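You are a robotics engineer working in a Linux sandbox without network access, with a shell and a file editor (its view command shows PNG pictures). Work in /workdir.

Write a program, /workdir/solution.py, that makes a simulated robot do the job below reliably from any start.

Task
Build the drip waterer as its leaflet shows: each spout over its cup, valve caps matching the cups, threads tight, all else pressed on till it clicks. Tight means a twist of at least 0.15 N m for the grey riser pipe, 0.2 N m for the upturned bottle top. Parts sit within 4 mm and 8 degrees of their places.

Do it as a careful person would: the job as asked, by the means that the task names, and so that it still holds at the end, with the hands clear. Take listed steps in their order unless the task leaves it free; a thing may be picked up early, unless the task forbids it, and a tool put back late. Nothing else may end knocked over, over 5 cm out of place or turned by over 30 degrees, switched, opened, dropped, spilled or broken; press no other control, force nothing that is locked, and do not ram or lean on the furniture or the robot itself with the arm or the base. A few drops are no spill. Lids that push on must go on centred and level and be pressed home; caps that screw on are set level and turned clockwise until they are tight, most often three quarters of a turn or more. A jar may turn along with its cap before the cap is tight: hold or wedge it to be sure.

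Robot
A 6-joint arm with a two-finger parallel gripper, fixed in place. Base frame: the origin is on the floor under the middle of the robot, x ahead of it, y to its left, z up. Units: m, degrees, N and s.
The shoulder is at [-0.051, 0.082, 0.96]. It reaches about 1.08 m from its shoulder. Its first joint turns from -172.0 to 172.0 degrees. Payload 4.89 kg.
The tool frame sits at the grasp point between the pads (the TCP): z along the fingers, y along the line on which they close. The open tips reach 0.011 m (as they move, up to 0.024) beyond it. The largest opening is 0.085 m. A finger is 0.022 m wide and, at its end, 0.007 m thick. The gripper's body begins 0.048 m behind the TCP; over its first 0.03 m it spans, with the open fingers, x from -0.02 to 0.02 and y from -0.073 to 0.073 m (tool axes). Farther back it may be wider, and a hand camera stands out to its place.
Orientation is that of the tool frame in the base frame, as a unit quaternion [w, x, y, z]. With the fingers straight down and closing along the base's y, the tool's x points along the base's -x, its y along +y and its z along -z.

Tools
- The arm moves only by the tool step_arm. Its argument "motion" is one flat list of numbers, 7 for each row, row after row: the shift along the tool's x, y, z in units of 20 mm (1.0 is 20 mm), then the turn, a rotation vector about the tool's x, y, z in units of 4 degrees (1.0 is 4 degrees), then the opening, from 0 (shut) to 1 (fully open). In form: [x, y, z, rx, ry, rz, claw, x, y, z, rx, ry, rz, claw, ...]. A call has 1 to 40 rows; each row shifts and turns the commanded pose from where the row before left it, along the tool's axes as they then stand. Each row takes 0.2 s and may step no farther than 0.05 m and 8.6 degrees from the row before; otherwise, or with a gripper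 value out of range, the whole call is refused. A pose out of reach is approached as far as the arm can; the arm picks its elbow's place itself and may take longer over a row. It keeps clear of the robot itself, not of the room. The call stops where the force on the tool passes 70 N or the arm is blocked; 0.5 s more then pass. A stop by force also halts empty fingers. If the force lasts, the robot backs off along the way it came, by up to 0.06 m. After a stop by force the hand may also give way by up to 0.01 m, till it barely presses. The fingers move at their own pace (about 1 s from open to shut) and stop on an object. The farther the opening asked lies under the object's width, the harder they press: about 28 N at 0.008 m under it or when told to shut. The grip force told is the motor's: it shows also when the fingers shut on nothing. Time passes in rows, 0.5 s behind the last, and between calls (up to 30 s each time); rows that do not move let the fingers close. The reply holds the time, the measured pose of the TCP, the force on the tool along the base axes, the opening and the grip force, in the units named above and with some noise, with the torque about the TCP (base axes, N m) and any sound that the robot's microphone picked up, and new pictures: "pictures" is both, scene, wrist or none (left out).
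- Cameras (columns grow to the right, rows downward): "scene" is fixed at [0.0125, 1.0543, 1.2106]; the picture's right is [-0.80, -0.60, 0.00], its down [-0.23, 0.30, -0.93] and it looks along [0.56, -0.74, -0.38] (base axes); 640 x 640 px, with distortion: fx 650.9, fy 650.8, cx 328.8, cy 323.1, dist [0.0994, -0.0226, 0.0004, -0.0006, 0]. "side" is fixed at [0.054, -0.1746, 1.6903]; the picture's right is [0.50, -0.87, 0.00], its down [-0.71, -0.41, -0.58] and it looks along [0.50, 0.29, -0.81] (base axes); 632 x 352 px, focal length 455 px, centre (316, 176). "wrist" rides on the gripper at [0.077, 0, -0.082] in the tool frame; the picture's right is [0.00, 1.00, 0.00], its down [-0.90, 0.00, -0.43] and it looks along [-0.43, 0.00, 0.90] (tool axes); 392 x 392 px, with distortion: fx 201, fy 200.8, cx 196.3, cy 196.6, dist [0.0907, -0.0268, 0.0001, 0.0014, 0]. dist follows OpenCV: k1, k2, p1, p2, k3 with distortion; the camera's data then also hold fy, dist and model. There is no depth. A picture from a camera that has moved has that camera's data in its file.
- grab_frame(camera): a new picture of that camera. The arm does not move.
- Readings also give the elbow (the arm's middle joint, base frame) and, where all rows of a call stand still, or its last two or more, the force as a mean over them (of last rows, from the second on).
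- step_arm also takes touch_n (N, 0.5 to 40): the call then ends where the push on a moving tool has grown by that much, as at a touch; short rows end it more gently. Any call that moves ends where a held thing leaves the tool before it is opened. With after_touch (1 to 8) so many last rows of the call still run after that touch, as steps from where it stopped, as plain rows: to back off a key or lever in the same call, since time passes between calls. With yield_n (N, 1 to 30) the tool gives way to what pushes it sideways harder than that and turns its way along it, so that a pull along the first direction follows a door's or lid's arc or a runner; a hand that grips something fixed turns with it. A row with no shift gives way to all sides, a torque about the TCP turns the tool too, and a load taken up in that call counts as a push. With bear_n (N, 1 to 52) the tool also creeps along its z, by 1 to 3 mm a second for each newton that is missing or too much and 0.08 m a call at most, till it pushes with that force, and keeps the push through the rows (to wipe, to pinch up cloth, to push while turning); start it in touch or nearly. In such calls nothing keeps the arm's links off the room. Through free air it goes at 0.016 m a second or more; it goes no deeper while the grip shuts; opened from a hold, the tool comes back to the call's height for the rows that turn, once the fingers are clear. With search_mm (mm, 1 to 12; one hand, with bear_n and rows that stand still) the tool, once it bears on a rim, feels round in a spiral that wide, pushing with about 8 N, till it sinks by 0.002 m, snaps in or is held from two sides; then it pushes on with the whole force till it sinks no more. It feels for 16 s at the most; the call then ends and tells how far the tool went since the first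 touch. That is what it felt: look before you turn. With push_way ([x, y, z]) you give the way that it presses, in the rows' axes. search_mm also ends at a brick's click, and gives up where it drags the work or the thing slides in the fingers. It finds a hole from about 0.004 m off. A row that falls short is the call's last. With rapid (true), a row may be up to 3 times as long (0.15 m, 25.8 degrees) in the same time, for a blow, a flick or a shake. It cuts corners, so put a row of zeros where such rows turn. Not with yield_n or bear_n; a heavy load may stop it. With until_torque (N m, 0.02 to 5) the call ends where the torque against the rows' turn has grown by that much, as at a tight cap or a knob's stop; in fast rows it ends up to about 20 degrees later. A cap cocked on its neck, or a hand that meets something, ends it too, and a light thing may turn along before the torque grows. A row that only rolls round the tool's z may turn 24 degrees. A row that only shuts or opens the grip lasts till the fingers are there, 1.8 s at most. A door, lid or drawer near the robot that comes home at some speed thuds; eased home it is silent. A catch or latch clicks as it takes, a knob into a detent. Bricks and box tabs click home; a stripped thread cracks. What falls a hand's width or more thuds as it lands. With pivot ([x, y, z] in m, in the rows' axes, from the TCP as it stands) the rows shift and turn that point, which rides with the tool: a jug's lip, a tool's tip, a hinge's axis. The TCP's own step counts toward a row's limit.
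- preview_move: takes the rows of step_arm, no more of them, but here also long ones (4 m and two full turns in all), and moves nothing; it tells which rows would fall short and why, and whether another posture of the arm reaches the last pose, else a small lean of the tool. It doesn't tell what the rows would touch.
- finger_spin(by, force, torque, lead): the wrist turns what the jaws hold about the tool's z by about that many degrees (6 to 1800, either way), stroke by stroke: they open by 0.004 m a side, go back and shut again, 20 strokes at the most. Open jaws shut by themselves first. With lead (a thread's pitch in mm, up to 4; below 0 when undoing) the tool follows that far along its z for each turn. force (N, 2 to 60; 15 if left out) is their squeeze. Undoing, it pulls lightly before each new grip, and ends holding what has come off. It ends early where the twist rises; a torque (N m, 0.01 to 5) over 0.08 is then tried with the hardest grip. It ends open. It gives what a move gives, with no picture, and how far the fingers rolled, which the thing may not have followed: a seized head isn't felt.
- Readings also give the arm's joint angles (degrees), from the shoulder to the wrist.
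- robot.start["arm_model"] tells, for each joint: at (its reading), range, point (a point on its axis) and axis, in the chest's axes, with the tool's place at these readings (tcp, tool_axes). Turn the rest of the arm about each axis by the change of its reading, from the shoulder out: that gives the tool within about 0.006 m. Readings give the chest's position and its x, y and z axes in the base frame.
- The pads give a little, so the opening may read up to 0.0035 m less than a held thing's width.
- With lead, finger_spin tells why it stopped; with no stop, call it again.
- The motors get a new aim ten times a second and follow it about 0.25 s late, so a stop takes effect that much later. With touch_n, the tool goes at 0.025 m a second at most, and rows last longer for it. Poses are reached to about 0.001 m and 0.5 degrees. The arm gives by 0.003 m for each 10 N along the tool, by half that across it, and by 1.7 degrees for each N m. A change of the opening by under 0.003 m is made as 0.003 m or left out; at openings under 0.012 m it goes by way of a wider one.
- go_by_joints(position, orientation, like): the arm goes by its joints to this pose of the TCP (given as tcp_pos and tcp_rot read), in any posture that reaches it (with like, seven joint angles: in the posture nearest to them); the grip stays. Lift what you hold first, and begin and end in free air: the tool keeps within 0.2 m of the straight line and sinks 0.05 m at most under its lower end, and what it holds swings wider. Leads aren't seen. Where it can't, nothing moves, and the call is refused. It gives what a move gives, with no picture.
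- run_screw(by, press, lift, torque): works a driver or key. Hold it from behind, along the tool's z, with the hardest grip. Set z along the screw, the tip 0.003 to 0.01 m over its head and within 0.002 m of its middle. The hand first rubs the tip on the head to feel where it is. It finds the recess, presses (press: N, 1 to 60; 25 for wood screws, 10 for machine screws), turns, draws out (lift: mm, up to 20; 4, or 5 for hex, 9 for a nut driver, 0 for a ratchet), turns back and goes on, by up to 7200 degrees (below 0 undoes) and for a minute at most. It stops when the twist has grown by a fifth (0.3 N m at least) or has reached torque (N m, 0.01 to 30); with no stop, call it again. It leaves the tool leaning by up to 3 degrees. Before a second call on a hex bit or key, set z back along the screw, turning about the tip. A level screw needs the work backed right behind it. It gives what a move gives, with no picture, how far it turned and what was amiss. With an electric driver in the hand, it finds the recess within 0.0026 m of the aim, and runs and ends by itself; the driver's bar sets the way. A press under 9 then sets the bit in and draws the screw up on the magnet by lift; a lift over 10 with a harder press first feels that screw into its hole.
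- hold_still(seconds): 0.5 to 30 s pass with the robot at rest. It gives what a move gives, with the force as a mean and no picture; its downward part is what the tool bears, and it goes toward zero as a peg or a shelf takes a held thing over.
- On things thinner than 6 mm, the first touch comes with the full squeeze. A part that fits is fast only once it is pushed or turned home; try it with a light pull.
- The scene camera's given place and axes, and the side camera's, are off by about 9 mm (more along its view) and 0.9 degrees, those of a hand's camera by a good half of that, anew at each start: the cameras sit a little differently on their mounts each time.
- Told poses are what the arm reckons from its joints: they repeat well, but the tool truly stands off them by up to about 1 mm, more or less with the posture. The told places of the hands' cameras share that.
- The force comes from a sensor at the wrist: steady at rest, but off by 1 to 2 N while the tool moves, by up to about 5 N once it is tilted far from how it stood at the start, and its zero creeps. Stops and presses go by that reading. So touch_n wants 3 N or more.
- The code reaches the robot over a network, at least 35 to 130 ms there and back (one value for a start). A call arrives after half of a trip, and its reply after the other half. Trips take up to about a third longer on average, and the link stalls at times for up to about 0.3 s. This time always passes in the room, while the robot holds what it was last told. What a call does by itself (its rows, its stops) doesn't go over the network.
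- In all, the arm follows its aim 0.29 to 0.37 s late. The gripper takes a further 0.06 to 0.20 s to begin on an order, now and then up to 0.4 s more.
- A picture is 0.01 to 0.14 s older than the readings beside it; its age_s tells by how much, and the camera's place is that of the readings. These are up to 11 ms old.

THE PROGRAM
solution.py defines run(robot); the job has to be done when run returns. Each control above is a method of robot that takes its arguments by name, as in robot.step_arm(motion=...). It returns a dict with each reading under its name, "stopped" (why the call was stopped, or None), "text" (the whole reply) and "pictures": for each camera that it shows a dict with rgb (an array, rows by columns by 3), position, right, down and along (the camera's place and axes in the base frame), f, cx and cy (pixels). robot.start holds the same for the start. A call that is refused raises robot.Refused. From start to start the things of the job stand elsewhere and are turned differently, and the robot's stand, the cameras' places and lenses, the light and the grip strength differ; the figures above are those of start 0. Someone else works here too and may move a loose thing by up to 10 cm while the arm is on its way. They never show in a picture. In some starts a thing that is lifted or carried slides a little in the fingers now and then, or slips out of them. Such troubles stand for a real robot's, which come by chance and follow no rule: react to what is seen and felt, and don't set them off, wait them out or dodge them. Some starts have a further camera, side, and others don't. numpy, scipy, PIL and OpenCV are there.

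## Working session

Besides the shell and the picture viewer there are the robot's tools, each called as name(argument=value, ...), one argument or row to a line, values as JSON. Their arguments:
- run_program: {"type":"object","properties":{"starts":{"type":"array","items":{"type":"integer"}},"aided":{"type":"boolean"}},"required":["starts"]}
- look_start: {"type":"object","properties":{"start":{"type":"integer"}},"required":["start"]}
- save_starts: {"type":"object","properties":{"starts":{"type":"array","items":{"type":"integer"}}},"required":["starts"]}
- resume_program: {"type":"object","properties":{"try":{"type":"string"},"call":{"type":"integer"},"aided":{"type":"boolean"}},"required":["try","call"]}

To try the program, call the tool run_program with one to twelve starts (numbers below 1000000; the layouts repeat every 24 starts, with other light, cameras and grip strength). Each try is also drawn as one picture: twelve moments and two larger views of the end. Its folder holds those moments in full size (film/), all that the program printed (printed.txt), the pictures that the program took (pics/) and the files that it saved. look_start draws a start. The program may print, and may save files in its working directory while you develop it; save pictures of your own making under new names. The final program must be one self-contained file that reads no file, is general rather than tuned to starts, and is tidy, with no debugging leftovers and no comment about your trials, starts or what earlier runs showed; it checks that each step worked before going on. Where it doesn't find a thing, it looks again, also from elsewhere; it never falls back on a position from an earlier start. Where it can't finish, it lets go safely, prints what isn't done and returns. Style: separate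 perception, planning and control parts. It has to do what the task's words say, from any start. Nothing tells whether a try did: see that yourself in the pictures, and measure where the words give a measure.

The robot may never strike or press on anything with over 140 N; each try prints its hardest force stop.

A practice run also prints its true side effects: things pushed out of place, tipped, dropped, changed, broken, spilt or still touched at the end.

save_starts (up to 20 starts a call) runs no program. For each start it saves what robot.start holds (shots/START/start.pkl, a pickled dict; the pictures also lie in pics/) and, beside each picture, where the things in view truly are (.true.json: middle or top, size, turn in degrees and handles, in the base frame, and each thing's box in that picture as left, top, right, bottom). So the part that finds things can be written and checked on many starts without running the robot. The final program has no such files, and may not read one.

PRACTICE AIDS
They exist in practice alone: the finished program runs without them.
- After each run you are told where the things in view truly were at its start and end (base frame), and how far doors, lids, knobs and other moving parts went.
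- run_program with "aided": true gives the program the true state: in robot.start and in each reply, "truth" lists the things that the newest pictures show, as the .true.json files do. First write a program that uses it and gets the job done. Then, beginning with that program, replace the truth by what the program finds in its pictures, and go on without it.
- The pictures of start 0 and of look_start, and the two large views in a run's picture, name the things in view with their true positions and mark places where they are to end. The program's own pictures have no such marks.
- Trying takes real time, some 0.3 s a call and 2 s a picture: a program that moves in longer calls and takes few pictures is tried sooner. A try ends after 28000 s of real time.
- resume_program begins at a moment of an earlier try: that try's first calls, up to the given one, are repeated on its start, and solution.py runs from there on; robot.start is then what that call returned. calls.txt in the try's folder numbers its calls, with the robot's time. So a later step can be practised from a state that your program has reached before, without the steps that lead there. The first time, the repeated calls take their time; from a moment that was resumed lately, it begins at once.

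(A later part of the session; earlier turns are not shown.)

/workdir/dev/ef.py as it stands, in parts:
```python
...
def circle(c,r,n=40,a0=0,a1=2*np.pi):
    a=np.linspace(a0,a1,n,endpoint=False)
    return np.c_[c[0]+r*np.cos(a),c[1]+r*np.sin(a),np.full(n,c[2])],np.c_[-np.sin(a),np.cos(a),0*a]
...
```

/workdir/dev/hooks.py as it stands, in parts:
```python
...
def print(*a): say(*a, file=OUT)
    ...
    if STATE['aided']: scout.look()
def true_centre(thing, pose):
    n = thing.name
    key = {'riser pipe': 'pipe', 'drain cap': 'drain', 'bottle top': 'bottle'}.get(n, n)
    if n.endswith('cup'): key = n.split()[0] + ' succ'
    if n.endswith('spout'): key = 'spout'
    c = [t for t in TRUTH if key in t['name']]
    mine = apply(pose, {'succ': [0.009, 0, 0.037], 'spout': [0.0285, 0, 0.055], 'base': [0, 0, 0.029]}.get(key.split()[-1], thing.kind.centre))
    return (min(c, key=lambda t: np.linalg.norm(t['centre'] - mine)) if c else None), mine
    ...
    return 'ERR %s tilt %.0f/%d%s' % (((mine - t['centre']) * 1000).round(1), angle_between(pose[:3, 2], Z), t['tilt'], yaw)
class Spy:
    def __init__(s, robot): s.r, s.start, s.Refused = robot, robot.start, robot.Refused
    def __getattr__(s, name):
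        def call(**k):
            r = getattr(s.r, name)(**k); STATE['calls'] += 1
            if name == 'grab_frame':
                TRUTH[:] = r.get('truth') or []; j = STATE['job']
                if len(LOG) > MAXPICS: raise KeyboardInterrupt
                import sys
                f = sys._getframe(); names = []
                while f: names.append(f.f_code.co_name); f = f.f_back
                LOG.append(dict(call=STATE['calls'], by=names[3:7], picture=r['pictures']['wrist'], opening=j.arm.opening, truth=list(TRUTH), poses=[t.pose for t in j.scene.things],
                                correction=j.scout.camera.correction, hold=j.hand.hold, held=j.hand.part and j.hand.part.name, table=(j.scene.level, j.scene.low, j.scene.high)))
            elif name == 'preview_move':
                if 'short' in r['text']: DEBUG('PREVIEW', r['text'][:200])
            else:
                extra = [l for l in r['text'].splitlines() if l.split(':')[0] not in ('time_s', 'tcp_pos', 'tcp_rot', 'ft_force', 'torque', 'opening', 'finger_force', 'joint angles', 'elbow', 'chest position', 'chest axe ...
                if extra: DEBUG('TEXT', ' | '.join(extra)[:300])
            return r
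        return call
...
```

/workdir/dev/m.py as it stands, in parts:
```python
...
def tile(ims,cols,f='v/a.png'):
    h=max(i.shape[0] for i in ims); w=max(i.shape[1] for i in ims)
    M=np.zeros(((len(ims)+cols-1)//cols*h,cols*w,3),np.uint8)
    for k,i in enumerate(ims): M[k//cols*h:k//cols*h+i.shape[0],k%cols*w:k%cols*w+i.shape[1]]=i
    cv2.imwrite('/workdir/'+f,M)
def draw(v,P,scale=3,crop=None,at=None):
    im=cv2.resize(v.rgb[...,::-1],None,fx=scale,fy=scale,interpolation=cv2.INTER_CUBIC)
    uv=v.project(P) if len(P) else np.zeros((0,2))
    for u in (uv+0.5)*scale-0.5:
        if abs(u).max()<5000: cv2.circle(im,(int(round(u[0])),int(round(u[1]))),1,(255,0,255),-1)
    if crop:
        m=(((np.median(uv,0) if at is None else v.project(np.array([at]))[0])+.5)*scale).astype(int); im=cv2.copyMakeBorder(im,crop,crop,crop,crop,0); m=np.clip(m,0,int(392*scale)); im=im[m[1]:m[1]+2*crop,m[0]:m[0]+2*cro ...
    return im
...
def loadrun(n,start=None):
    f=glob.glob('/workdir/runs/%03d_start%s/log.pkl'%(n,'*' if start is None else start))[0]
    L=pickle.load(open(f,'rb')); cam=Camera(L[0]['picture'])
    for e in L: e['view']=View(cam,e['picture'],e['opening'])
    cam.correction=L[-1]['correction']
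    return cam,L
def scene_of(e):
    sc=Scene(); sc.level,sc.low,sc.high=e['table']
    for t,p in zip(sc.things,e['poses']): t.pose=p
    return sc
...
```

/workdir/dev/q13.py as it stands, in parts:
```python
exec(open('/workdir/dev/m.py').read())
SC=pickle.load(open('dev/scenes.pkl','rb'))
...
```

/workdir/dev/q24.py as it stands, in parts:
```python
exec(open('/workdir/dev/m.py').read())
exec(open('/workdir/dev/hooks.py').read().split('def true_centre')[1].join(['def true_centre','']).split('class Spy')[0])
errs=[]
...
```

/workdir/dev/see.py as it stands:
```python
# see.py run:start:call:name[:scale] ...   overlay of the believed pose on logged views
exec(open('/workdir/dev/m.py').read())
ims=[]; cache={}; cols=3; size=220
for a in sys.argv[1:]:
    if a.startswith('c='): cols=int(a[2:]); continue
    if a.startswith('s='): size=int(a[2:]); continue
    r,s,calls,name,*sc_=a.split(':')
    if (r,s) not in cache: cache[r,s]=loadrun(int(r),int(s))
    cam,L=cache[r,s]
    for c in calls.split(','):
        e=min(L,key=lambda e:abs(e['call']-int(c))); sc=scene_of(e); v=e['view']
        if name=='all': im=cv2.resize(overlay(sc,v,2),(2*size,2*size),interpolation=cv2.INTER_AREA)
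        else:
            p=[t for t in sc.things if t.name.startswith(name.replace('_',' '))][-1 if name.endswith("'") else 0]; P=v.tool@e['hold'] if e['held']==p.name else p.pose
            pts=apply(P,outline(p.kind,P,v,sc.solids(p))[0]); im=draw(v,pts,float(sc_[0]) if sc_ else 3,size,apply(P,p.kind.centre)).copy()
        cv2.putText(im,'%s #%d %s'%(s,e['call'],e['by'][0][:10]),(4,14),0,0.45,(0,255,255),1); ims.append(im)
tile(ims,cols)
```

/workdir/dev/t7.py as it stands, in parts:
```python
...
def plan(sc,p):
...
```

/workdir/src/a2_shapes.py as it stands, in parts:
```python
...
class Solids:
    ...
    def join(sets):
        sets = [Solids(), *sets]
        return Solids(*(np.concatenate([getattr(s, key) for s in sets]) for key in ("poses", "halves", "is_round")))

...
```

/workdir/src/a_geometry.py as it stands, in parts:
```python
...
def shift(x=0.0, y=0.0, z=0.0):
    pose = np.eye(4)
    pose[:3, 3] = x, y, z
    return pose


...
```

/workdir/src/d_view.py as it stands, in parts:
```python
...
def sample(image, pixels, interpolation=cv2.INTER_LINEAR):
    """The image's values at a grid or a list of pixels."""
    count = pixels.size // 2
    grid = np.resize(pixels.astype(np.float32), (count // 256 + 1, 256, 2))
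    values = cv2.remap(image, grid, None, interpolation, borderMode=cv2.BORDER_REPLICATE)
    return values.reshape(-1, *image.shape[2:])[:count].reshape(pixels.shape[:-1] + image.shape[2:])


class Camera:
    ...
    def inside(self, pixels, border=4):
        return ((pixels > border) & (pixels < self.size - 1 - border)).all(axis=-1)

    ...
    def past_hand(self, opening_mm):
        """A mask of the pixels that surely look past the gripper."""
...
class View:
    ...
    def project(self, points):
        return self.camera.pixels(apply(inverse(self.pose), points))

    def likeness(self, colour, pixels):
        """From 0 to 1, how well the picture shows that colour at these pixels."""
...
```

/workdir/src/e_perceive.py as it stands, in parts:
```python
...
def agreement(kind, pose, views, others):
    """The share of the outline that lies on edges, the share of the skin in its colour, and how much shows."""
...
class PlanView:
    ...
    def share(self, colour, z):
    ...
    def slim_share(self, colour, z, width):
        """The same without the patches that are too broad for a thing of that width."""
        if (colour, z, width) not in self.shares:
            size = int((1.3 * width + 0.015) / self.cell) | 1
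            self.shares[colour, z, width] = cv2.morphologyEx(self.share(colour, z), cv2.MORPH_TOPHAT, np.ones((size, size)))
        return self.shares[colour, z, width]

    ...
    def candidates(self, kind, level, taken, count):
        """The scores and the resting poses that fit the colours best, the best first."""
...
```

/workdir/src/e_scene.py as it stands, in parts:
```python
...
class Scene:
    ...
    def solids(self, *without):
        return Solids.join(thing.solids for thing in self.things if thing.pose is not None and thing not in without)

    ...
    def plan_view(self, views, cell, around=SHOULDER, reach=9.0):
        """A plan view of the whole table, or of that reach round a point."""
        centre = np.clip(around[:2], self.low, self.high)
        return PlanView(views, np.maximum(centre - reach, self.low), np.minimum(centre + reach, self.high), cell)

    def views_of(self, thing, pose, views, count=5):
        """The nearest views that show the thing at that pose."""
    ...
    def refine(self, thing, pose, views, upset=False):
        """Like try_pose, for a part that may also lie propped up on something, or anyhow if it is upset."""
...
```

```bash
cd /workdir; cat src/e_perceive.py
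```

```text
class Thing:
    """A part or a piece of furniture, with its pose and how well the pictures bore that out.

    clicked: it was heard to click home. fixed: it is in its place for good.
    failures: how often its handling went wrong. missed: the tool's poses at which the fingers failed to take it.
    """

    def __init__(self, name, kind, place=None, joint=None, beneath=None):
        self.name, self.kind, self.place, self.joint, self.beneath = name, kind, place, joint, beneath
        self.pose, self.quality = None, 0.0
        self.clicked = self.fixed = False
        self.failures, self.missed = 0, []

    def trade_with(self, twin):
        """Swaps what is known of two like parts; each keeps its name and its place in the waterer."""
        for field in ("pose", "quality", "failures", "missed"):
            vars(self)[field], vars(twin)[field] = vars(twin)[field], vars(self)[field]

    @property
    def upset(self):
        """Whether it may have fallen over."""
        return self.failures > 0

    @property
    def solids(self):
        return self.kind.solids.moved(self.pose)

    @property
    def centre(self):
        return apply(self.pose, self.kind.centre)


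def visible(kind, pose, view, others, trace):
    """For each shape, what trace(shape, eye) gives, kept where the view shows it, in the model's frame."""
    back = inverse(pose)
    eye = apply(back, view.eye)
    screen = Solids.join([others, view.hand]).moved(back)
    found = []
    for shape in kind.shapes:
        columns = trace(shape, eye)
        keep = view.camera.inside(view.project(apply(pose, columns[0])))
        rest = Solids.join([screen, *(s.solids for s in kind.shapes if s is not shape)])
        keep[keep] = ~rest.hide(columns[0][keep] + 0.003 * unit(eye - columns[0][keep]), eye)
        found.append([column[keep] for column in columns])
    return found


def outline(kind, pose, view, others):
    """The points of the outline that the view shows, with their tangents, weights and colours."""
    traced = visible(kind, pose, view, others, lambda shape, eye: shape.outline(eye))
    colours = np.repeat([shape.colour for shape in kind.shapes], [len(row[0]) for row in traced])
    points, tangents, weights = (np.concatenate(column) for column in zip(*traced))
    return [column[weights > 0] for column in (points, tangents, weights, colours)]


def skin(kind, pose, view, others):
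    traced = visible(kind, pose, view, others, lambda shape, eye: [shape.skin(eye)])
    return [(shape.colour, points) for shape, (points,) in zip(kind.shapes, traced) if len(points)]


SLIDING = np.eye(6)[[0, 1, 5]]
LEVEL = np.eye(6)[[0, 1, 2, 5]]
FREE = np.eye(6)


def fit(kind, pose, views, others, freedom, reaches=(3, 2, 1.5), calibrate=False, by_colour=False):
    """Moves the model, by the twists in freedom about its centre, till its outline lies on the pictures' edges.

    With calibrate the correction of the camera's mount is fitted along with it, helped by the open fingertips.
    With by_colour the borders of the model's colours stand in for the edges: less exact, but found from afar.
    """
    camera, count = views[0].camera, len(freedom) + 6 * calibrate
    stiffness = np.r_[np.abs(freedom) @ [1e4, 1e4, 1e4, 10, 10, 10], [1e4, 1e4, 1e4, 1e3, 1e3, 1e3] * calibrate]

    def changed(x):
        centre = shift(*apply(pose, kind.centre))
        moved = centre @ twist(x[:len(freedom)] @ freedom) @ inverse(centre) @ pose
        return moved, camera.correction @ twist(x[len(freedom):]) if calibrate else camera.correction

    def misses(x):
        moved, correction = changed(x)
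        frames = [view.told @ correction for view, *_ in found]
        frames = [inverse(frame) @ (view.tool if points is tips else moved) for frame, (view, points, *_) in zip(frames, found)]
        return np.concatenate([((camera.pixels(apply(frame, points)) - edge) * normal).sum(axis=1)
                               for frame, (_, points, edge, normal, _) in zip(frames, found)])

    traced, traced_at, (tips, tip_runs) = None, pose, fingertip_edges()
    for reach in reaches:
        if traced is None or gap(pose, traced_at)[0] > 0.004 or gap(pose, traced_at)[1] > 3:
            traced, traced_at = [(view, *outline(kind, pose, view, others)) for view in views], pose
        found = []
        for view, points, tangents, weights, colours in traced:
            if len(points):
                placed = apply(pose, points), tangents @ pose[:3, :3].T, reach
                edge, normal, _, strength = view.borders(*placed, colours) if by_colour else view.edges(*placed)
                found.append((view, points, edge, normal, weights * strength))
            if calibrate and reach <= 4:
                edge, normal, _, strength = view.edges(apply(view.tool, tips), tip_runs @ view.tool[:3, :3].T, reach)
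                found.append((view, tips, edge, normal, 0.5 * strength))
        if not found:
            break
        miss, x = misses(np.zeros(count)), np.zeros(count)
        slopes = np.stack([(misses(step) - miss) / 1e-5 for step in np.eye(count) * 1e-5], axis=1)
        trust = np.concatenate([row[-1] for row in found]) * (np.abs(slopes).max(axis=1) < 1e5)
        for scale in reach * np.array([1, 0.6, 0.4, 0.25, 0.2, 0.2]):
            weight = trust / (1 + ((miss + slopes @ x) / scale) ** 2)
            x = -np.linalg.solve(slopes.T @ (slopes * weight[:, None]) + np.diag(stiffness), slopes.T @ (weight * miss))
        pose, camera.correction = changed(x)
    return pose


def agreement(kind, pose, views, others):
    """The share of the outline that lies on edges, the share of the skin in its colour, and how much shows."""
    edge_sum = edge_count = colour_sum = colour_count = 0.0
    for view in views:
        points, tangents, weights, _ = outline(kind, pose, view, others)
        if len(points):
            _, _, offset, strength = view.edges(apply(pose, points), tangents @ pose[:3, :3].T, 3)
            edge_sum += weights @ (np.minimum(2 * strength, 1) * np.exp(-(offset / 1.2) ** 2))
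            edge_count += weights.sum()
        for colour, points in skin(kind, pose, view, others):
            colour_sum += view.likeness(colour, view.project(apply(pose, points))).sum()
            colour_count += len(points)
    return edge_sum / (edge_count + 1e-9), colour_sum / (colour_count + 1e-9), edge_count


def apart(kind, pose, other):
    """How far two poses of a part differ at its ends."""
    ends = np.r_[[(0, 0, 0), kind.top * Z], kind.spheres[:, :3] * ([0, 0, 1] if kind.symmetric else 1)]
    return np.linalg.norm(apply(pose, ends) - apply(other, ends), axis=1).max()


class PlanView:
    """Maps of where a colour lies at a given height, fused from several views."""

    def __init__(self, views, low, high, cell):
        self.views, self.cell, self.sighted, self.shares = views, cell, {}, {}
        axes = (np.arange(a, b, cell) for a, b in zip(low, high))
        self.grid = np.stack(np.meshgrid(*axes, [0.0], indexing="ij"), axis=-1)[:, :, 0]

    def sightings(self, z):
        """For each view the cells that it shows, their pixels and their weights."""
        if z not in self.sighted:
            points, rows = self.grid + z * Z, []
            for view in self.views:
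                pixels = view.project(points).astype(np.float32)
                seen = view.camera.inside(pixels) & (sample(view.camera.past_hand(view.opening_mm), pixels) > 0.99)
                if seen.any():
                    distance = np.linalg.norm(view.eye - points[seen], axis=1)
                    rows.append((view, seen, pixels[seen], (view.eye[2] - z) ** 2 / distance ** 4))
            self.sighted = {z: rows}
        return self.sighted[z]

    def share(self, colour, z):
        if (colour, z) not in self.shares:
            total, weights = np.zeros((2, *self.grid.shape[:2]), np.float32)
            for view, seen, pixels, weight in self.sightings(z):
                total[seen] += weight * view.likeness(colour, pixels)
                weights[seen] += weight
            self.shares[colour, z] = total / (weights + 1e-6)
        return self.shares[colour, z]

    def slim_share(self, colour, z, width):
        """The same without the patches that are too broad for a thing of that width."""
        if (colour, z, width) not in self.shares:
            size = int((1.3 * width + 0.015) / self.cell) | 1
            self.shares[colour, z, width] = cv2.morphologyEx(self.share(colour, z), cv2.MORPH_TOPHAT, np.ones((size, size)))
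        return self.shares[colour, z, width]

    def matches(self, kind, pose, layers, level):
        """A map of how well the model, so turned and on a face at that level, fits the colours."""
        reach = np.ceil((kind.radius + 0.015) / self.cell)
        steps = np.arange(-reach, reach + 1) * self.cell
        window = np.stack(np.meshgrid(steps, steps, [0.0], indexing="ij"), axis=-1).reshape(-1, 3)
        score = 1.0
        for colour, height in layers:
            distance = kind.colours[colour].moved(pose).distance(window + height * Z).reshape(len(steps), -1)
            inside, around = distance < 0.001, (distance > 0.006) & (distance < 0.015)
            kernel = inside / inside.sum() - 0.8 * around / around.sum()
            slim = self.slim_share(colour, level + height, kind.width)
            response = cv2.filter2D(slim, -1, kernel, borderType=cv2.BORDER_CONSTANT)
            score = score * np.maximum(response, 0) ** (1 / len(layers))
        return score

    def candidates(self, kind, level, taken, count):
        """The scores and the resting poses that fit the colours best, the best first."""
        found = []
        for rest, layers, yaw_step in (row for row in kind.rests if row[1]):
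            poses = [turn(Z, yaw) @ rest for yaw in np.arange(0, 360, yaw_step)]
            scores = np.array([self.matches(kind, pose, layers, level) for pose in poses])
            best = scores.max(axis=0)
            cells = best > 0.08
            best[cells] *= taken.distance(self.grid[cells] + (level + layers[0][1]) * Z) > 0
            peaks = (best == cv2.dilate(best, np.ones((9, 9)))) & (best > 0.08)
            for i, j in np.argwhere(peaks)[np.argsort(-best[peaks])[:count]]:
                k = scores[:, i, j].argmax()
                for pose in [poses[k], poses[k - len(poses) // 2]][:len(poses)]:
                    found.append((best[i, j], shift(*self.grid[i, j] + level * Z) @ pose))
        return sorted(found, key=lambda row: -row[0])

    def volumes(self, kind, level, taken):
        """For each colour of the model, how surely it fills the cells over the table that are not taken."""
        layers = []
        for z in level + np.arange(0, 0.13, self.cell):
            shares = np.array([cv2.morphologyEx(self.slim_share(colour, z, kind.width), cv2.MORPH_CLOSE, None) ** 2
                               for colour in kind.colours])
            shares *= np.clip(sum(row[1] * np.float32(0.5) for row in self.sightings(z)) - 0.25, 0, 1)
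            cells = shares.max(axis=0) > 0.1
            near = taken.only(np.abs(taken.poses[:, 2, 3] - z) < taken.halves.max(axis=1) + 0.005)
            shares[:, cells] *= near.distance(self.grid[cells] + z * Z) > 0.002
            layers.append(shares)
            self.shares.clear()
        return np.stack(layers, axis=-1)

    def tumbled(self, kind, level, taken, count):
        """The same for any attitude and height: the best of many random guesses, each improved step by step."""
        volumes, origin = self.volumes(kind, level, taken), self.grid[0, 0] + level * Z
        clouds = [shape.solids.spheres()[:, :3] - kind.centre for shape in kind.shapes]
        clouds = [cloud[::len(cloud) // 16 + 1] for cloud in clouds]
        points, sizes = np.concatenate(clouds), [len(cloud) for cloud in clouds]
        colours = np.repeat([list(kind.colours).index(shape.colour) for shape in kind.shapes], sizes)
        weights = np.repeat([np.ptp(cloud, axis=0).max() + 0.01 for cloud in clouds] / np.array(sizes), sizes)
        random = np.random.default_rng(0)

        def scores(turns, centres):
            cells = np.rint((points @ turns.transpose(0, 2, 1) + centres[:, None] - origin) / self.cell).astype(int)
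            within = np.clip(cells, 0, np.array(volumes.shape[1:]) - 1)
            values = volumes[(colours, *within.transpose(2, 0, 1))] * (cells == within).all(axis=2) - (cells[..., 2] < 0)
            return values @ weights / weights.sum()

        def jitter(number, spread):
            return Rotation.from_rotvec(random.normal(0, 1, (number, 3)) * spread).as_matrix()

        main, number = np.bincount(colours).argmax(), 30000
        odds = volumes[main].ravel().astype(float) ** 3 + 1e-12
        anchors = np.unravel_index(random.choice(len(odds), number, p=odds / odds.sum()), volumes.shape[1:])
        rests = np.array([rest[:3, :3] for rest, _, _ in kind.rests])
        turns = jitter(number, 9 * Z) @ jitter(number, random.choice([0.1, 0.1, 2], (number, 1))) @ random.choice(rests, number)
        arms = np.einsum("nij,nj->ni", turns, random.choice(points[colours == main], number))
        centres = origin + np.transpose(anchors) * self.cell - arms
        best = np.argsort(-scores(turns, centres))[:1500]
        for spread in np.geomspace(1.5, 0.2, 20):
            turns, centres = np.repeat(turns[best], 24, axis=0), np.repeat(centres[best], 24, axis=0)
            spreads = spread * (np.arange(len(turns)) % 24 > 0)[:, None]
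            turns = jitter(len(turns), 0.15 * spreads) @ turns
            centres += random.normal(0, 0.004, centres.shape) * spreads
            values = scores(turns, centres)
            best = values.reshape(-1, 24).argmax(axis=1) + np.arange(0, len(turns), 24)
            best = best[np.argsort(-values[best])[:int(0.88 * len(best))]]
        found = []
        for i in best:
            pose = np.eye(4)
            pose[:3] = np.c_[turns[i], centres[i] - turns[i] @ kind.centre]
            if len(found) < count and values[i] > 0.1 and all(apart(kind, pose, other) > 0.02 for _, other in found):
                found.append((values[i], pose))
        return found
```

```bash
cd /workdir; python dev/see.py 27:92:47,50,53,56,59,62:white_valve:2 27:78:47,50,53,56,59,62:drain:2 c=6 s=200; grep "confirm white valve\|searched for white" runs/027_start78/debug.txt | head -5 | cut -c1-200
```

```text
  527s #309 confirm white valve cap 0.42 moved [-0.0028 -0.0031  0.    ] ERR [252.1 187.9   0.3] tilt 0/0
  527s #309 searched for white valve cap 0.66 [[-0.233, 0.966, 0.111], [0.841, 0.782, 0.727]]
  539s #318 confirm white valve cap 0.68 moved [-0.0004  0.0006 -0.0012] ERR [252.8 189.7  -2.9] tilt 81/0
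  551s #328 confirm white valve cap 0.7 moved [ 0.0007 -0.0004  0.0011] ERR [253.4 189.3  -2.1] tilt 83/0
  563s #338 confirm white valve cap 0.71 moved [-0.0007 -0.0004  0.0002] ERR [252.4 188.9  -2.2] tilt 85/0
```

View /workdir/v/a.png

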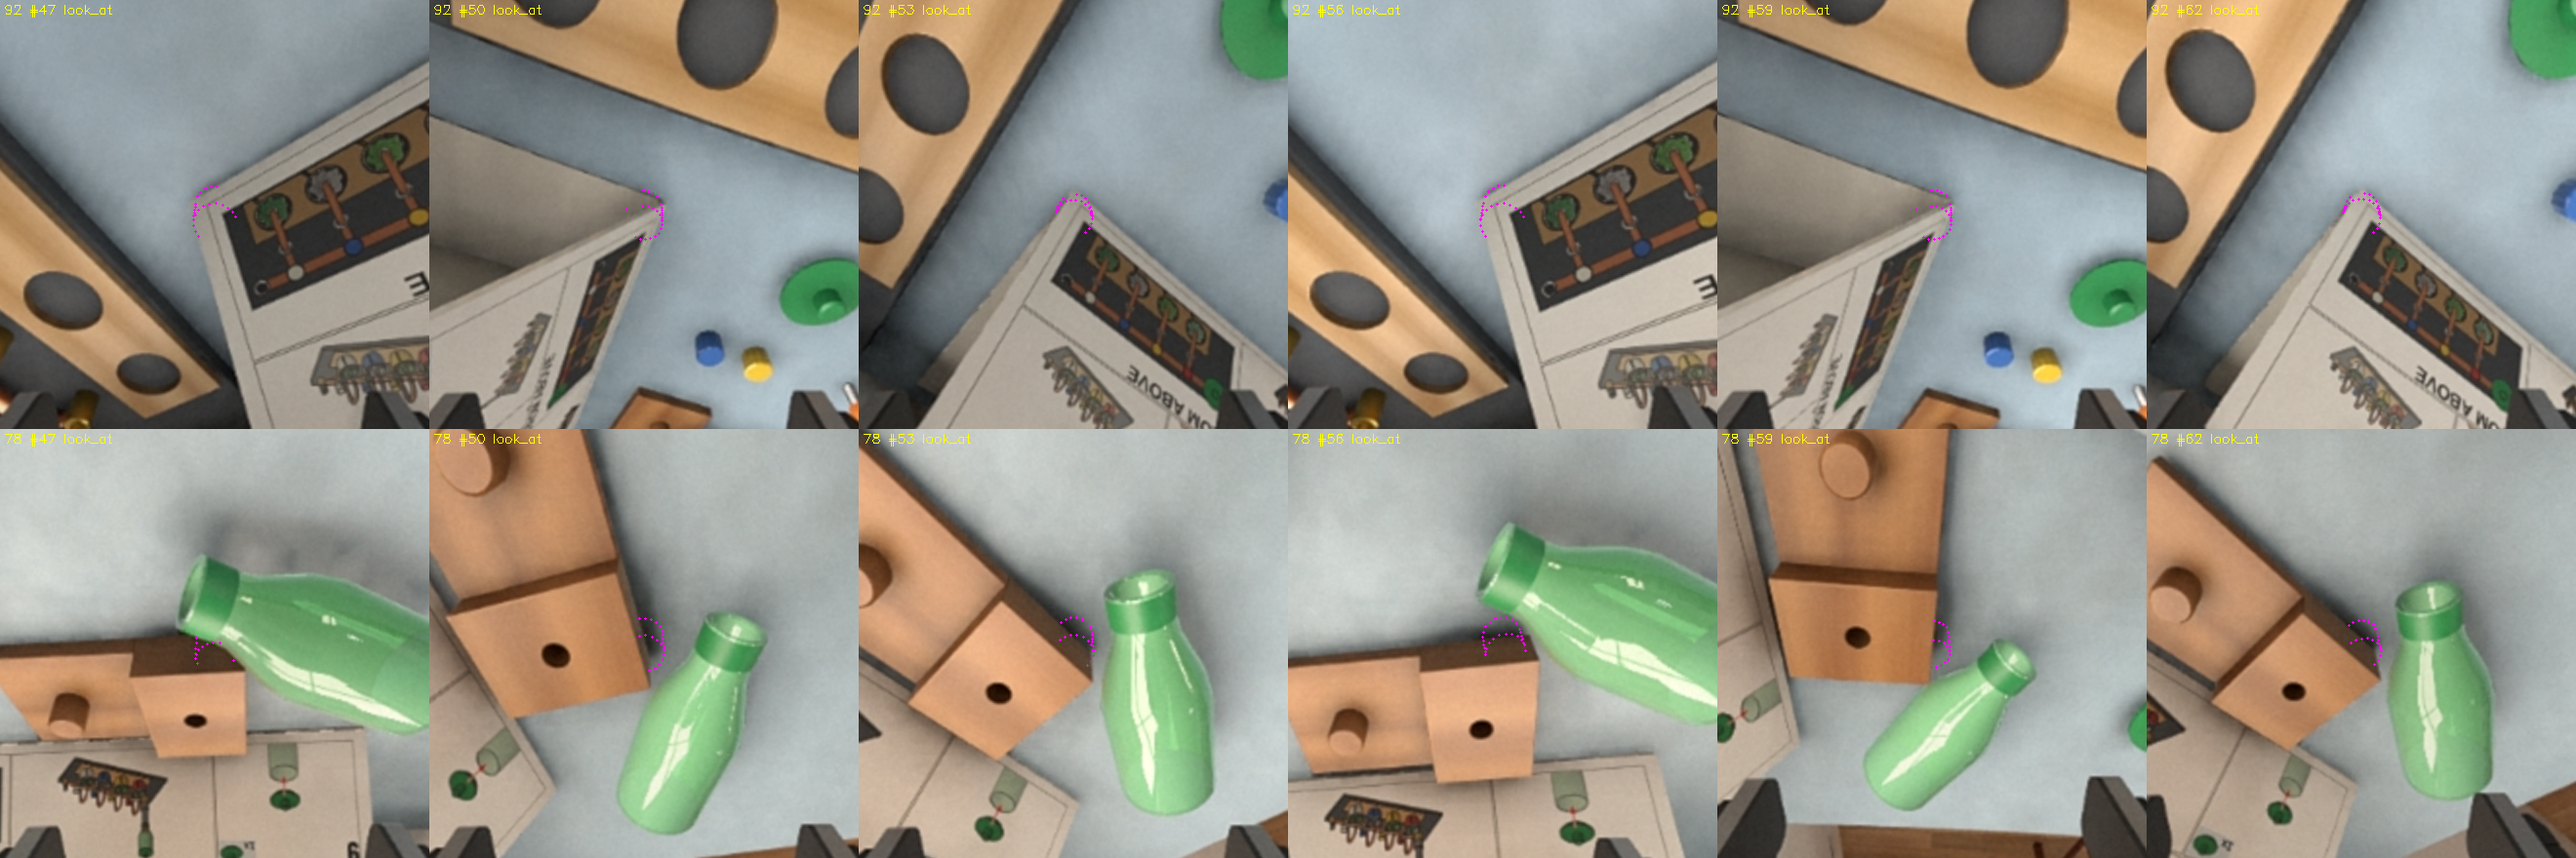

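```bash
cd /workdir; cat dev/m.py; sed -n 1,75p src/d_view.py; cat > dev/t10.py <<'EOF'
# candidates for the caps in the survey
exec(open('/workdir/dev/m.py').read())
exec(open('/workdir/dev/hooks.py').read().split('def true_centre')[1].join(['def true_centre','']).split('class Spy')[0])
for a in sys.argv[1:]:
    r,s,name=a.split(':'); r,s=int(r),int(s)
    cam,L=loadrun(r,s); n=[i for i,e in enumerate(L) if e['poses'][4] is not None][0]
    TRUTH=[t for e in L[:n] for t in e['truth']]
    V=[e['view'] for e in L[:n]]; sc=scene_of(L[n]); p=[t for t in sc.parts if t.name.startswith(name.replace('_',' '))][0]
    print(a,'table',sc.low,sc.high); plan=sc.plan_view(V,0.003)
    t,_=true_centre(p,p.pose); P=shift(*t['centre'][:2],sc.level); print('true',t['centre'],len(sc.views_of(p,P,V)),round(sc.refine(p,P,sc.views_of(p,P,V))[0],2),agreement(p.kind,P,sc.views_of(p,P,V),sc.solids(p)))
    for score,pose in plan.candidates(p.kind,sc.level,sc.solids(p),12):
        row=sc.refine(p,pose,sc.views_of(p,pose,V)); print('  ',round(score,2),pose[:2,3].round(3),round(row[0],2),np.round(agreement(p.kind,row[1],row[2],sc.solids(p)),2))
    col=p.kind.shapes[0].colour; ims=[cv2.cvtColor(np.uint8(255*m),cv2.COLOR_GRAY2RGB) for m in (plan.share(col,sc.level+0.012),plan.slim_share(col,sc.level+0.012,p.kind.width))]
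    ij=np.int32((t['centre'][:2]-plan.grid[0,0,:2])/0.003)
    for im in ims: cv2.circle(im,(int(ij[1]),int(ij[0])),10,(255,0,0),1)
    IM=globals().get('IM',[])+[np.hstack(ims)]
w=max(i.shape[1] for i in IM); cv2.imwrite('v/a.png',np.vstack([np.pad(i,((0,4),(0,w-i.shape[1]),(0,0))) for i in IM])[...,::-1])
EOF
python dev/t10.py 27:92:white_valve 27:78:white_valve 27:78:drain
```

```text
import sys,pickle,glob,time; sys.path.insert(0,'/workdir'); sys.path.insert(0,'/workdir/dev')
SRC=sorted(glob.glob('/workdir/src/*.py'),key=lambda f:f.replace('a2_','az_').replace('/a_','/aa_'))
exec(compile(''.join(open(f).read() for f in SRC),'all','exec'))
np.set_printoptions(precision=4,suppress=True,linewidth=200)
LOGS={int(f.split('start')[1].split('/')[0]):f for f in glob.glob('/workdir/runs/01[67]_start*/log.pkl')}
def load(f):
    L=pickle.load(open(LOGS.get(f,f),'rb')); cam=Camera(L[0][2]); V=[]; T={}
    for tag,d,p,t in L:
        v=View(cam,p,d['opening']); v.tag=tag; v.truth=t; V.append(v)
        for x in t or []: T[(x['name'],tuple(x['centre']))]=x
    return cam,V,list(T.values())
def tile(ims,cols,f='v/a.png'):
    h=max(i.shape[0] for i in ims); w=max(i.shape[1] for i in ims)
    M=np.zeros(((len(ims)+cols-1)//cols*h,cols*w,3),np.uint8)
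    for k,i in enumerate(ims): M[k//cols*h:k//cols*h+i.shape[0],k%cols*w:k%cols*w+i.shape[1]]=i
    cv2.imwrite('/workdir/'+f,M)
def draw(v,P,scale=3,crop=None,at=None):
    im=cv2.resize(v.rgb[...,::-1],None,fx=scale,fy=scale,interpolation=cv2.INTER_CUBIC)
    uv=v.project(P) if len(P) else np.zeros((0,2))
    for u in (uv+0.5)*scale-0.5:
        if abs(u).max()<5000: cv2.circle(im,(int(round(u[0])),int(round(u[1]))),1,(255,0,255),-1)
    if crop:
        m=(((np.median(uv,0) if at is None else v.project(np.array([at]))[0])+.5)*scale).astype(int); im=cv2.copyMakeBorder(im,crop,crop,crop,crop,0); m=np.clip(m,0,int(392*scale)); im=im[m[1]:m[1]+2*crop,m[0]:m[0]+2*crop]
    return im
def true_pose(t):
    n=t['name']; c=np.array(t['centre'])
    if 'cup' in n: return flat(c[0],c[1],0.72,t['yaw'])@shift(-0.009)
    if 'spout' in n: return flat(c[0],c[1],0.732,t['yaw']-90)@shift(-0.0285)
    if t['tilt']>4: 
        P=turn(Z,t['yaw'])@turn(Y,t['tilt']); return shift(*c)@P@shift(0,0,-(0.055 if 'pipe' in n else 0.0205))
    return flat(c[0],c[1],t['foot_top_z'][0],t['yaw'])
def DEBUG(*a):
    if VERB: print('   ',*a)
VERB=False; STATE={}
def truth_for(th,T):
    key={'riser pipe':'pipe','base':'base','strainer':'strainer','drain cap':'drain'}.get(th.name)
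    if th.name.endswith('cup'): key=th.name.split()[0]+' succ'
    if 'valve' in th.name: key=th.name
    if 'spout' in th.name and 'rack' not in th.name: key='spout'
    c=[t for t in T if key and key in t['name']]
    if not c or th.pose is None: return None
    return min((true_pose(t) for t in c),key=lambda P:np.linalg.norm(P[:3,3]-th.pose[:3,3]))
def err(th,T):
    P=truth_for(th,T)
    if P is None: return ''
    return ' err %s tilt %.1f yaw %.1f'%(np.round((th.centre-apply(P,th.kind.centre))*1000,1),angle_between(P[:3,2],th.pose[:3,2]),0 if th.kind.symmetric else wrap(heading(th.pose[:3,0])-heading(P[:3,0])))
def overlay(sc,v,scale=2):
    P=[apply(t.pose,outline(t.kind,t.pose,v,sc.solids(t))[0]) for t in sc.things if t.pose is not None]
    im=cv2.resize(v.rgb[...,::-1],None,fx=scale,fy=scale,interpolation=cv2.INTER_CUBIC)
    for u in np.round((v.project(np.concatenate(P))+0.5)*scale-0.5).astype(int):
        if 0<=u.min() and u.max()<392*scale: im[u[1],u[0]]=(255,0,255)
    return im
def loadrun(n,start=None):
    f=glob.glob('/workdir/runs/%03d_start%s/log.pkl'%(n,'*' if start is None else start))[0]
    L=pickle.load(open(f,'rb')); cam=Camera(L[0]['picture'])
    for e in L: e['view']=View(cam,e['picture'],e['opening'])
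    cam.correction=L[-1]['correction']
    return cam,L
def scene_of(e):
    sc=Scene(); sc.level,sc.low,sc.high=e['table']
    for t,p in zip(sc.things,e['poses']): t.pose=p
    return sc
def named(sc,n): return [t for t in sc.things if t.name==n][0]
def ERR(*a): return ''


# ======================================================================================
# Perception
# ======================================================================================

TABLE_RGB = np.array([0.665, 0.75, 0.833])

# Hue, saturation and brightness (the table's is 0.83) as (low, high, softness), in light balanced on the table.
COLOURS = {
    "table": ((198, 220, 8), (0.16, 0.32, 0.04), (0.3, 9, 0.15)),
    "red": ((346, 367, 8), (0.38, 1, 0.15), (0.2, 9, 0.1)),
    "orange": ((18, 30, 6), (0.58, 1, 0.2), (0.68, 9, 0.2)),
    "yellow": ((43, 68, 4), (0.27, 1, 0.1), (0.25, 9, 0.1)),
    "green": ((115, 172, 15), (0.2, 1, 0.08), (0.33, 9, 0.12)),
    "blue": ((213, 232, 5), (0.46, 1, 0.14), (0.2, 9, 0.1)),
    "white": ((0, 360, 1), (0, 0.09, 0.06), (0.7, 9, 0.3)),
    "grey": ((0, 360, 1), (0, 0.12, 0.04), (0.35, 0.8, 0.15)),
    "steel": ((0, 360, 1), (0, 0.13, 0.04), (0, 9, 0.1)),
    "paper": ((0, 360, 1), (0, 0.12, 0.04), (0.2, 9, 0.15)),
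    "black": ((0, 360, 1), (0, 0.5, 0.15), (0, 0.36, 0.16)),
    "slate": ((0, 360, 1), (0, 0.15, 0.06), (0.2, 0.52, 0.12)),
    "plant": ((0, 360, 1), (0, 1, 0.1), (0, 0.38, 0.18)),
    "tray": ((28, 38, 4), (0.27, 0.55, 0.1), (0.7, 9, 0.2)),
    "wood": ((12, 27, 4), (0.25, 0.7, 0.1), (0.3, 9, 0.15)),
    "brass": ((35, 55, 8), (0.25, 1, 0.15), (0.2, 9, 0.1)),
    "copper": ((14, 28, 6), (0.3, 1, 0.15), (0.3, 9, 0.1)),
}


def told_pose(picture):
    u, _, vt = np.linalg.svd(np.array([picture["right"], picture["down"], picture["along"]], float).T)
    pose = shift(*picture["position"])
    pose[:3, :3] = u @ vt
    return pose


def sample(image, pixels, interpolation=cv2.INTER_LINEAR):
    """The image's values at a grid or a list of pixels."""
    count = pixels.size // 2
    grid = np.resize(pixels.astype(np.float32), (count // 256 + 1, 256, 2))
    values = cv2.remap(image, grid, None, interpolation, borderMode=cv2.BORDER_REPLICATE)
    return values.reshape(-1, *image.shape[2:])[:count].reshape(pixels.shape[:-1] + image.shape[2:])


class Camera:
    """The wrist camera: its lens, and what is learnt about its mount and its colours."""

    def __init__(self, picture):
        self.matrix = np.array([[picture["f"], 0, picture["cx"]], [0, picture.get("fy", picture["f"]), picture["cy"]],
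                                [0, 0, 1]], float)
        self.distortion = np.array(picture.get("dist", np.zeros(5)), float)
        self.size = np.array(picture["rgb"].shape[1::-1])
        self.correction = np.eye(4)
        self.table_tints = []

    def pixels(self, points):
        """Where points of the camera's frame show; those far outside the view go far outside the picture."""
        depth = np.maximum(points[..., 2], 1e-4)
        x, y = points[..., 0] / depth, points[..., 1] / depth
        r2 = np.minimum(x * x + y * y, 2.5)
        k1, k2, p1, p2, k3 = self.distortion
        gain = 1 + r2 * (k1 + r2 * (k2 + r2 * k3))
        u, v = x * gain + 2 * p1 * x * y + p2 * (r2 + 2 * x * x), y * gain + p1 * (r2 + 2 * y * y) + 2 * p2 * x * y
        pixels = np.stack([u, v], axis=-1) * self.matrix.diagonal()[:2] + self.matrix[:2, 2]
        return np.where((r2 < 2.5)[..., None], pixels, -1000.0)

    def inside(self, pixels, border=4):
        return ((pixels > border) & (pixels < self.size - 1 - border)).all(axis=-1)

    @functools.lru_cache(maxsize=None)
    def past_hand(self, opening_mm):
        """A mask of the pixels that surely look past the gripper."""
        grid = np.stack(np.meshgrid(*(np.linspace(0, n - 1, n // 4) for n in self.size)), axis=-1)
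        rays = cv2.undistortPoints(grid.reshape(-1, 1, 2), self.matrix, self.distortion).reshape(-1, 2)
27:92:white_valve table [ 0.215 -0.225] [0.835 1.025]
true [0.259, 0.703, 0.73] 2 0.76 (np.float64(0.8852542870324294), np.float32(0.81215465), np.float64(76.8))
   0.58 [0.629 0.492] 0.47 [  0.56   0.76 122.2 ]
   0.49 [ 0.824 -0.216] 0.23 [  0.25   0.94 115.2 ]
   0.46 [0.626 0.576] 0.33 [ 0.53  0.45 87.8 ]
   0.46 [0.626 0.546] 0.33 [ 0.53  0.43 92.2 ]
   0.46 [0.626 0.618] 0.35 [ 0.54  0.46 93.8 ]
   0.42 [0.626 0.711] 0.34 [ 0.53  0.47 93.  ]
   0.39 [0.629 0.741] 0.46 [ 0.57  0.74 86.  ]
   0.38 [0.635 0.669] 0.54 [ 0.59  0.95 92.6 ]
   0.36 [0.734 1.02 ] 0.11 [ 0.12  0.99 38.4 ]
   0.35 [0.698 0.942] 0.54 [ 0.79  1.   11.2 ]
   0.33 [0.704 1.017] 0.11 [ 0.13  0.92 38.4 ]
   0.33 [0.635 0.891] 0.53 [ 0.6   0.95 47.8 ]
27:78:white_valve table [ 0.415 -0.325] [1.035 0.925]
true [0.586, 0.603, 0.73] 3 0.61 (np.float64(0.7500984158958965), np.float32(0.5229655), np.float64(114.79999999999998))
   0.73 [0.586 0.605] 0.61 [  0.87   0.54 114.8 ]
   0.56 [0.826 0.518] 0.36 [ 0.55  0.49 74.  ]
   0.52 [0.844 0.386] 0.41 [ 0.52  0.75 56.  ]
   0.51 [0.841 0.797] 0.58 [ 0.73  0.98 22.2 ]
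   0.51 [0.955 0.869] 0.0 [0. 0. 0.]
   0.45 [ 1.024 -0.319] 0.17 [  0.19   0.88 147.8 ]
   0.42 [0.826 0.428] 0.21 [  0.33   0.43 182.  ]
   0.41 [0.967 0.917] 0.12 [ 0.15  0.86 38.4 ]
   0.41 [0.841 0.566] 0.51 [ 0.61  0.81 66.  ]
   0.37 [0.46  0.428] 0.0 [0.94 0.   3.  ]
   0.36 [0.844 0.671] 0.27 [0.73 0.32 9.6 ]
   0.35 [0.829 0.617] 0.3 [ 0.47  0.47 52.8 ]
27:78:drain table [ 0.415 -0.325] [1.035 0.925]
true [0.838, 0.227, 0.73] 5 0.54 (np.float64(0.747782452626082), np.float32(0.4180877), np.float64(170.0))
   0.64 [ 0.625 -0.064] 0.41 [ 0.54  0.67 53.4 ]
   0.62 [ 0.682 -0.085] 0.35 [ 0.55  0.46 57.  ]
   0.61 [0.727 0.695] 0.44 [ 0.52  0.82 68.  ]
   0.61 [0.856 0.647] 0.0 [0. 0. 0.]
   0.59 [ 0.739 -0.106] 0.31 [ 0.6   0.34 34.6 ]
   0.58 [0.844 0.602] 0.4 [ 0.59  0.64 26.2 ]
   0.53 [0.922 0.107] 0.76 [ 0.93  1.   22.  ]
   0.52 [0.817 0.656] 0.42 [ 0.53  0.67 91.4 ]
   0.51 [0.835 0.227] 0.54 [  0.87   0.41 169.6 ]
   0.49 [ 0.796 -0.13 ] 0.25 [ 0.52  0.31 33.  ]
   0.47 [0.43  0.917] 0.34 [ 0.47  0.62 58.6 ]
   0.46 [0.781 0.917] 0.25 [ 0.54  0.26 66.  ]
```

View /workdir/v/a.png

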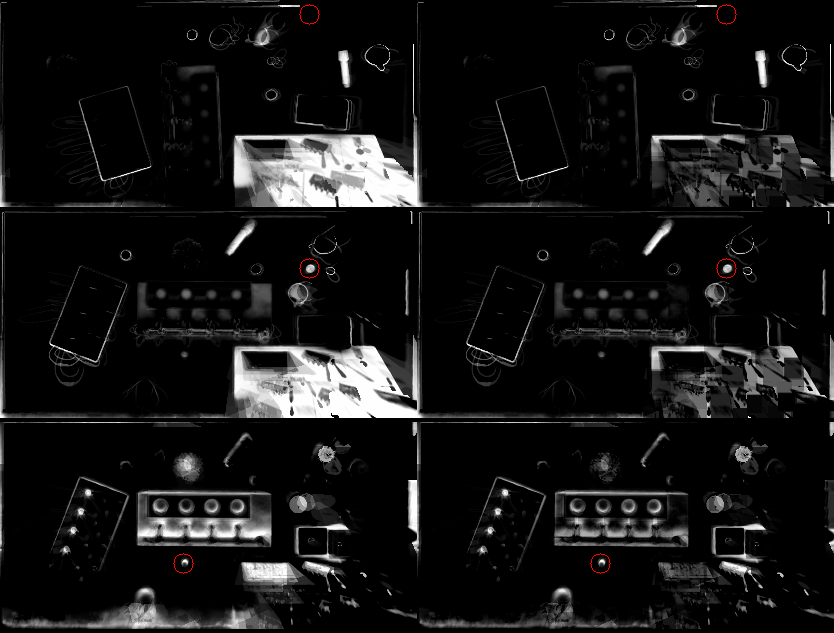

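```bash
cd /workdir; sed -n 75,180p src/d_view.py; cat > dev/t11.py <<'EOF'
# crops of true caps in the survey
exec(open('/workdir/dev/m.py').read())
exec(open('/workdir/dev/hooks.py').read().split('def true_centre')[1].join(['def true_centre','']).split('class Spy')[0])
ims=[]
for a in sys.argv[1:]:
    r,s,name=a.split(':'); r,s=int(r),int(s)
    cam,L=loadrun(r,s); n=[i for i,e in enumerate(L) if e['poses'][4] is not None][0]
    TRUTH=[t for e in L[:n] for t in e['truth']]
    V=[e['view'] for e in L[:n]]; sc=scene_of(L[n]); p=[t for t in sc.parts if t.name.startswith(name.replace('_',' '))][0]
    t,_=true_centre(p,p.pose); P=shift(*t['centre'][:2],sc.level)
    vs=sc.views_of(p,P,V,4)
    for v in (vs*4)[:4]: ims.append(draw(v,[],6,130,t['centre']))
tile(ims,4)
EOF
python dev/t11.py 27:92:white_valve 27:78:white_valve 27:78:drain
```

```text
        rays = cv2.undistortPoints(grid.reshape(-1, 1, 2), self.matrix, self.distortion).reshape(-1, 2)
        far = apply(CAMERA_MOUNT, 0.2 * np.c_[rays, np.ones(len(rays))])
        hidden = hand_solids(opening_mm).grown(0.005).hide(far, CAMERA_MOUNT[:3, 3])
        return cv2.resize((~hidden).reshape(grid.shape[:2]).astype(np.float32), tuple(self.size))


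class View:
    """One picture of the wrist camera."""

    def __init__(self, camera, picture, opening):
        self.camera, self.told, self.opening_mm = camera, told_pose(picture), round(opening * 1000)
        self.tool = self.told @ inverse(CAMERA_MOUNT)
        self.hand = hand_solids(self.opening_mm).grown(0.0012).moved(self.tool)
        self.rgb = picture["rgb"]
        small = cv2.resize(self.rgb, None, fx=0.25, fy=0.25, interpolation=cv2.INTER_AREA).astype(np.float32) + 1
        self.light, self.tints = small[..., 1], np.log(small / small[..., 1:2])
        self.note_table_tint()

    def table_pixels(self, tint):
        return (np.linalg.norm(self.tints - tint, axis=2) < 0.05) & (self.light > 60)

    def note_table_tint(self):
        """The table is the bluest of the large faces."""
        blueness = np.where(self.light > 60, self.tints[..., 2] - self.tints[..., 0], -1)
        table = np.abs(blueness - np.percentile(blueness, 92)) < 0.02
        for _ in range(3):
            table = self.table_pixels(np.median(self.tints[table], axis=0)) if table.any() else table
        if table.mean() > 0.15 or not self.camera.table_tints:
            self.camera.table_tints.append(np.median(self.tints[table], axis=0))

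    def gains(self):
        """A coarse map of the gains that give the table its known colour, in light and in shade."""
        tint = np.median(self.camera.table_tints, axis=0)
        table = cv2.erode(self.table_pixels(tint).astype(np.float32), np.ones((3, 3)))
        light = (np.sum(table * self.light) + 50 * 180) / (table.sum() + 50)
        for spread in (16, 5):
            lit, share = (cv2.GaussianBlur(image, (0, 0), spread) for image in (table * self.light, table))
            light = (lit + 0.04 * light) / (share + 0.04)
        return (TABLE_RGB / np.exp(tint) / light[..., None]).astype(np.float32)

    def image(self):
        return cv2.GaussianBlur(self.rgb.astype(np.float32), (0, 0), 0.6)

    def slender(self):
        """From 0 to 1, how much each pixel stands out from its surroundings, as a thin bar does."""
        around = cv2.medianBlur(np.ascontiguousarray(self.rgb), 27).astype(np.float32)
        contrast = np.linalg.norm(self.rgb - around, axis=2) / (around.mean(axis=2) + 20)
        return np.clip(cv2.GaussianBlur(contrast, (0, 0), 1.5) / 0.18 - 0.4, 0, 1)

    @property
    def pose(self):
        return self.told @ self.camera.correction

    @property
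    def eye(self):
        return self.pose[:3, 3]

    def project(self, points):
        return self.camera.pixels(apply(inverse(self.pose), points))

    def likeness(self, colour, pixels):
        """From 0 to 1, how well the picture shows that colour at these pixels."""
        rgb = sample(self.image, pixels) * sample(self.gains, pixels / 4 - 0.5)
        hsv = cv2.cvtColor(rgb.reshape(1, -1, 3), cv2.COLOR_RGB2HSV).reshape(rgb.shape)
        ranges = np.array(COLOURS[colour], np.float32)
        off = hsv - ranges[:, :2].mean(axis=1)
        off[..., 0] = wrap(off[..., 0])
        alike = np.clip(1 - (np.abs(off) - (ranges[:, 1] - ranges[:, 0]) / 2) / ranges[:, 2], 0, 1).prod(axis=-1)
        return alike * sample(self.slender, pixels) if colour == "copper" else alike

    def across(self, points, tangents):
        """The pixels of outline points, the outline's run there and its outward normal."""
        pixels = self.project(points)
        run = unit(self.project(points + 1e-4 * tangents) - pixels)
        return pixels, run, run[:, ::-1] * [-1, 1]

    def borders(self, points, tangents, reach, colours):
        """Like edges, for the places where each point's colour ends."""
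        pixels, _, normal = self.across(points, tangents)
        steps = np.arange(-reach - 3, reach + 3.1)
        probes = pixels[:, None] + normal[:, None] * steps[:, None]
        profile = np.zeros(probes.shape[:2])
        for colour in set(colours):
            profile[colours == colour] = self.likeness(colour, probes[colours == colour])
        sums = np.cumsum(profile, axis=1)
        drops = (2 * sums[:, 3:-3] - sums[:, :-6] - sums[:, 6:]) / 3
        best = np.argmax(drops + 0.1 * (sums[:, 3:-3] - 0.5 * steps[3:-3]) - 0.02 * np.abs(steps[3:-3]), axis=1)
        offset = steps[best + 3] + 0.5
        return pixels + normal * offset[:, None], normal, offset, np.maximum(drops[np.arange(len(best)), best], 0)

    def edges(self, points, tangents, reach):
        """The nearest strong edge across each outline point: its pixel, the normal, its distance and a weight."""
        pixels, run, normal = self.across(points, tangents)
        steps = np.arange(-reach - 1, reach + 1.01, 0.25)
        probes = pixels[:, None] + normal[:, None] * steps[:, None]
        profile = sum(sample(self.image, probes + k * run[:, None], cv2.INTER_CUBIC) for k in (-1, 0, 1)) / 3
        slope, steps = np.linalg.norm(profile[:, 4:] - profile[:, :-4], axis=2), steps[2:-2]
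        peak = slope[:, 1:-1] * (slope[:, 1:-1] >= np.maximum(slope[:, 2:], slope[:, :-2]))
        best = np.argmax(peak * np.exp(-(steps[1:-1] / reach) ** 2), axis=1)
        rows = np.arange(len(points))
        before, at, after = (slope[rows, best + k] for k in range(3))
        offset = steps[best + 1] + np.clip((before - after) / (before - 2 * at + after - 1e-9) / 8, -0.25, 0.25)
        return pixels + normal * offset[:, None], normal, offset, np.clip((peak[rows, best] - 3) / 10, 0, 1)
```

View /workdir/v/a.png

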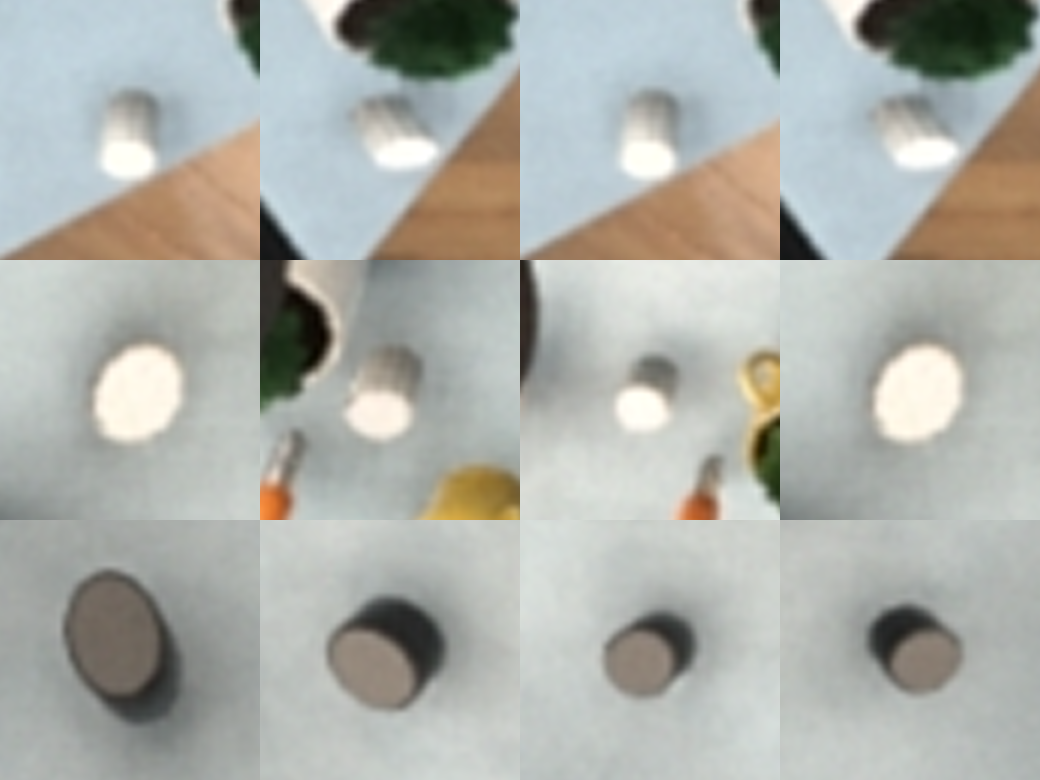

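```bash
cd /workdir; cat > /tmp/q.py <<'EOF'
exec(open('/workdir/dev/m.py').read())
cam,L=loadrun(27,92); n=[i for i,e in enumerate(L) if e['poses'][4] is not None][0]
P=np.array([[0.259,0.703,0.732]]); ims=[]
for e in L[:n]:
    v=e['view']; px=v.project(P).astype(np.float32)
    if cam.inside(px)[0]:
        print(e['call'],e['by'][:2],px.round(),sample(cam.past_hand(v.opening_mm),px),v.likeness('white',px),round(np.linalg.norm(v.eye-P),2))
    ims.append(draw(v,P,0.8))
tile(ims,5)
EOF
python /tmp/q.py
```

```text
5 ['look_from', 'find_table'] [[267. 253.]] [0.] [0.] 0.56
41 ['look_at', 'survey'] [[342. 264.]] [0.] [1.] 0.66
44 ['look_at', 'survey'] [[170. 342.]] [0.] [1.] 0.65
```

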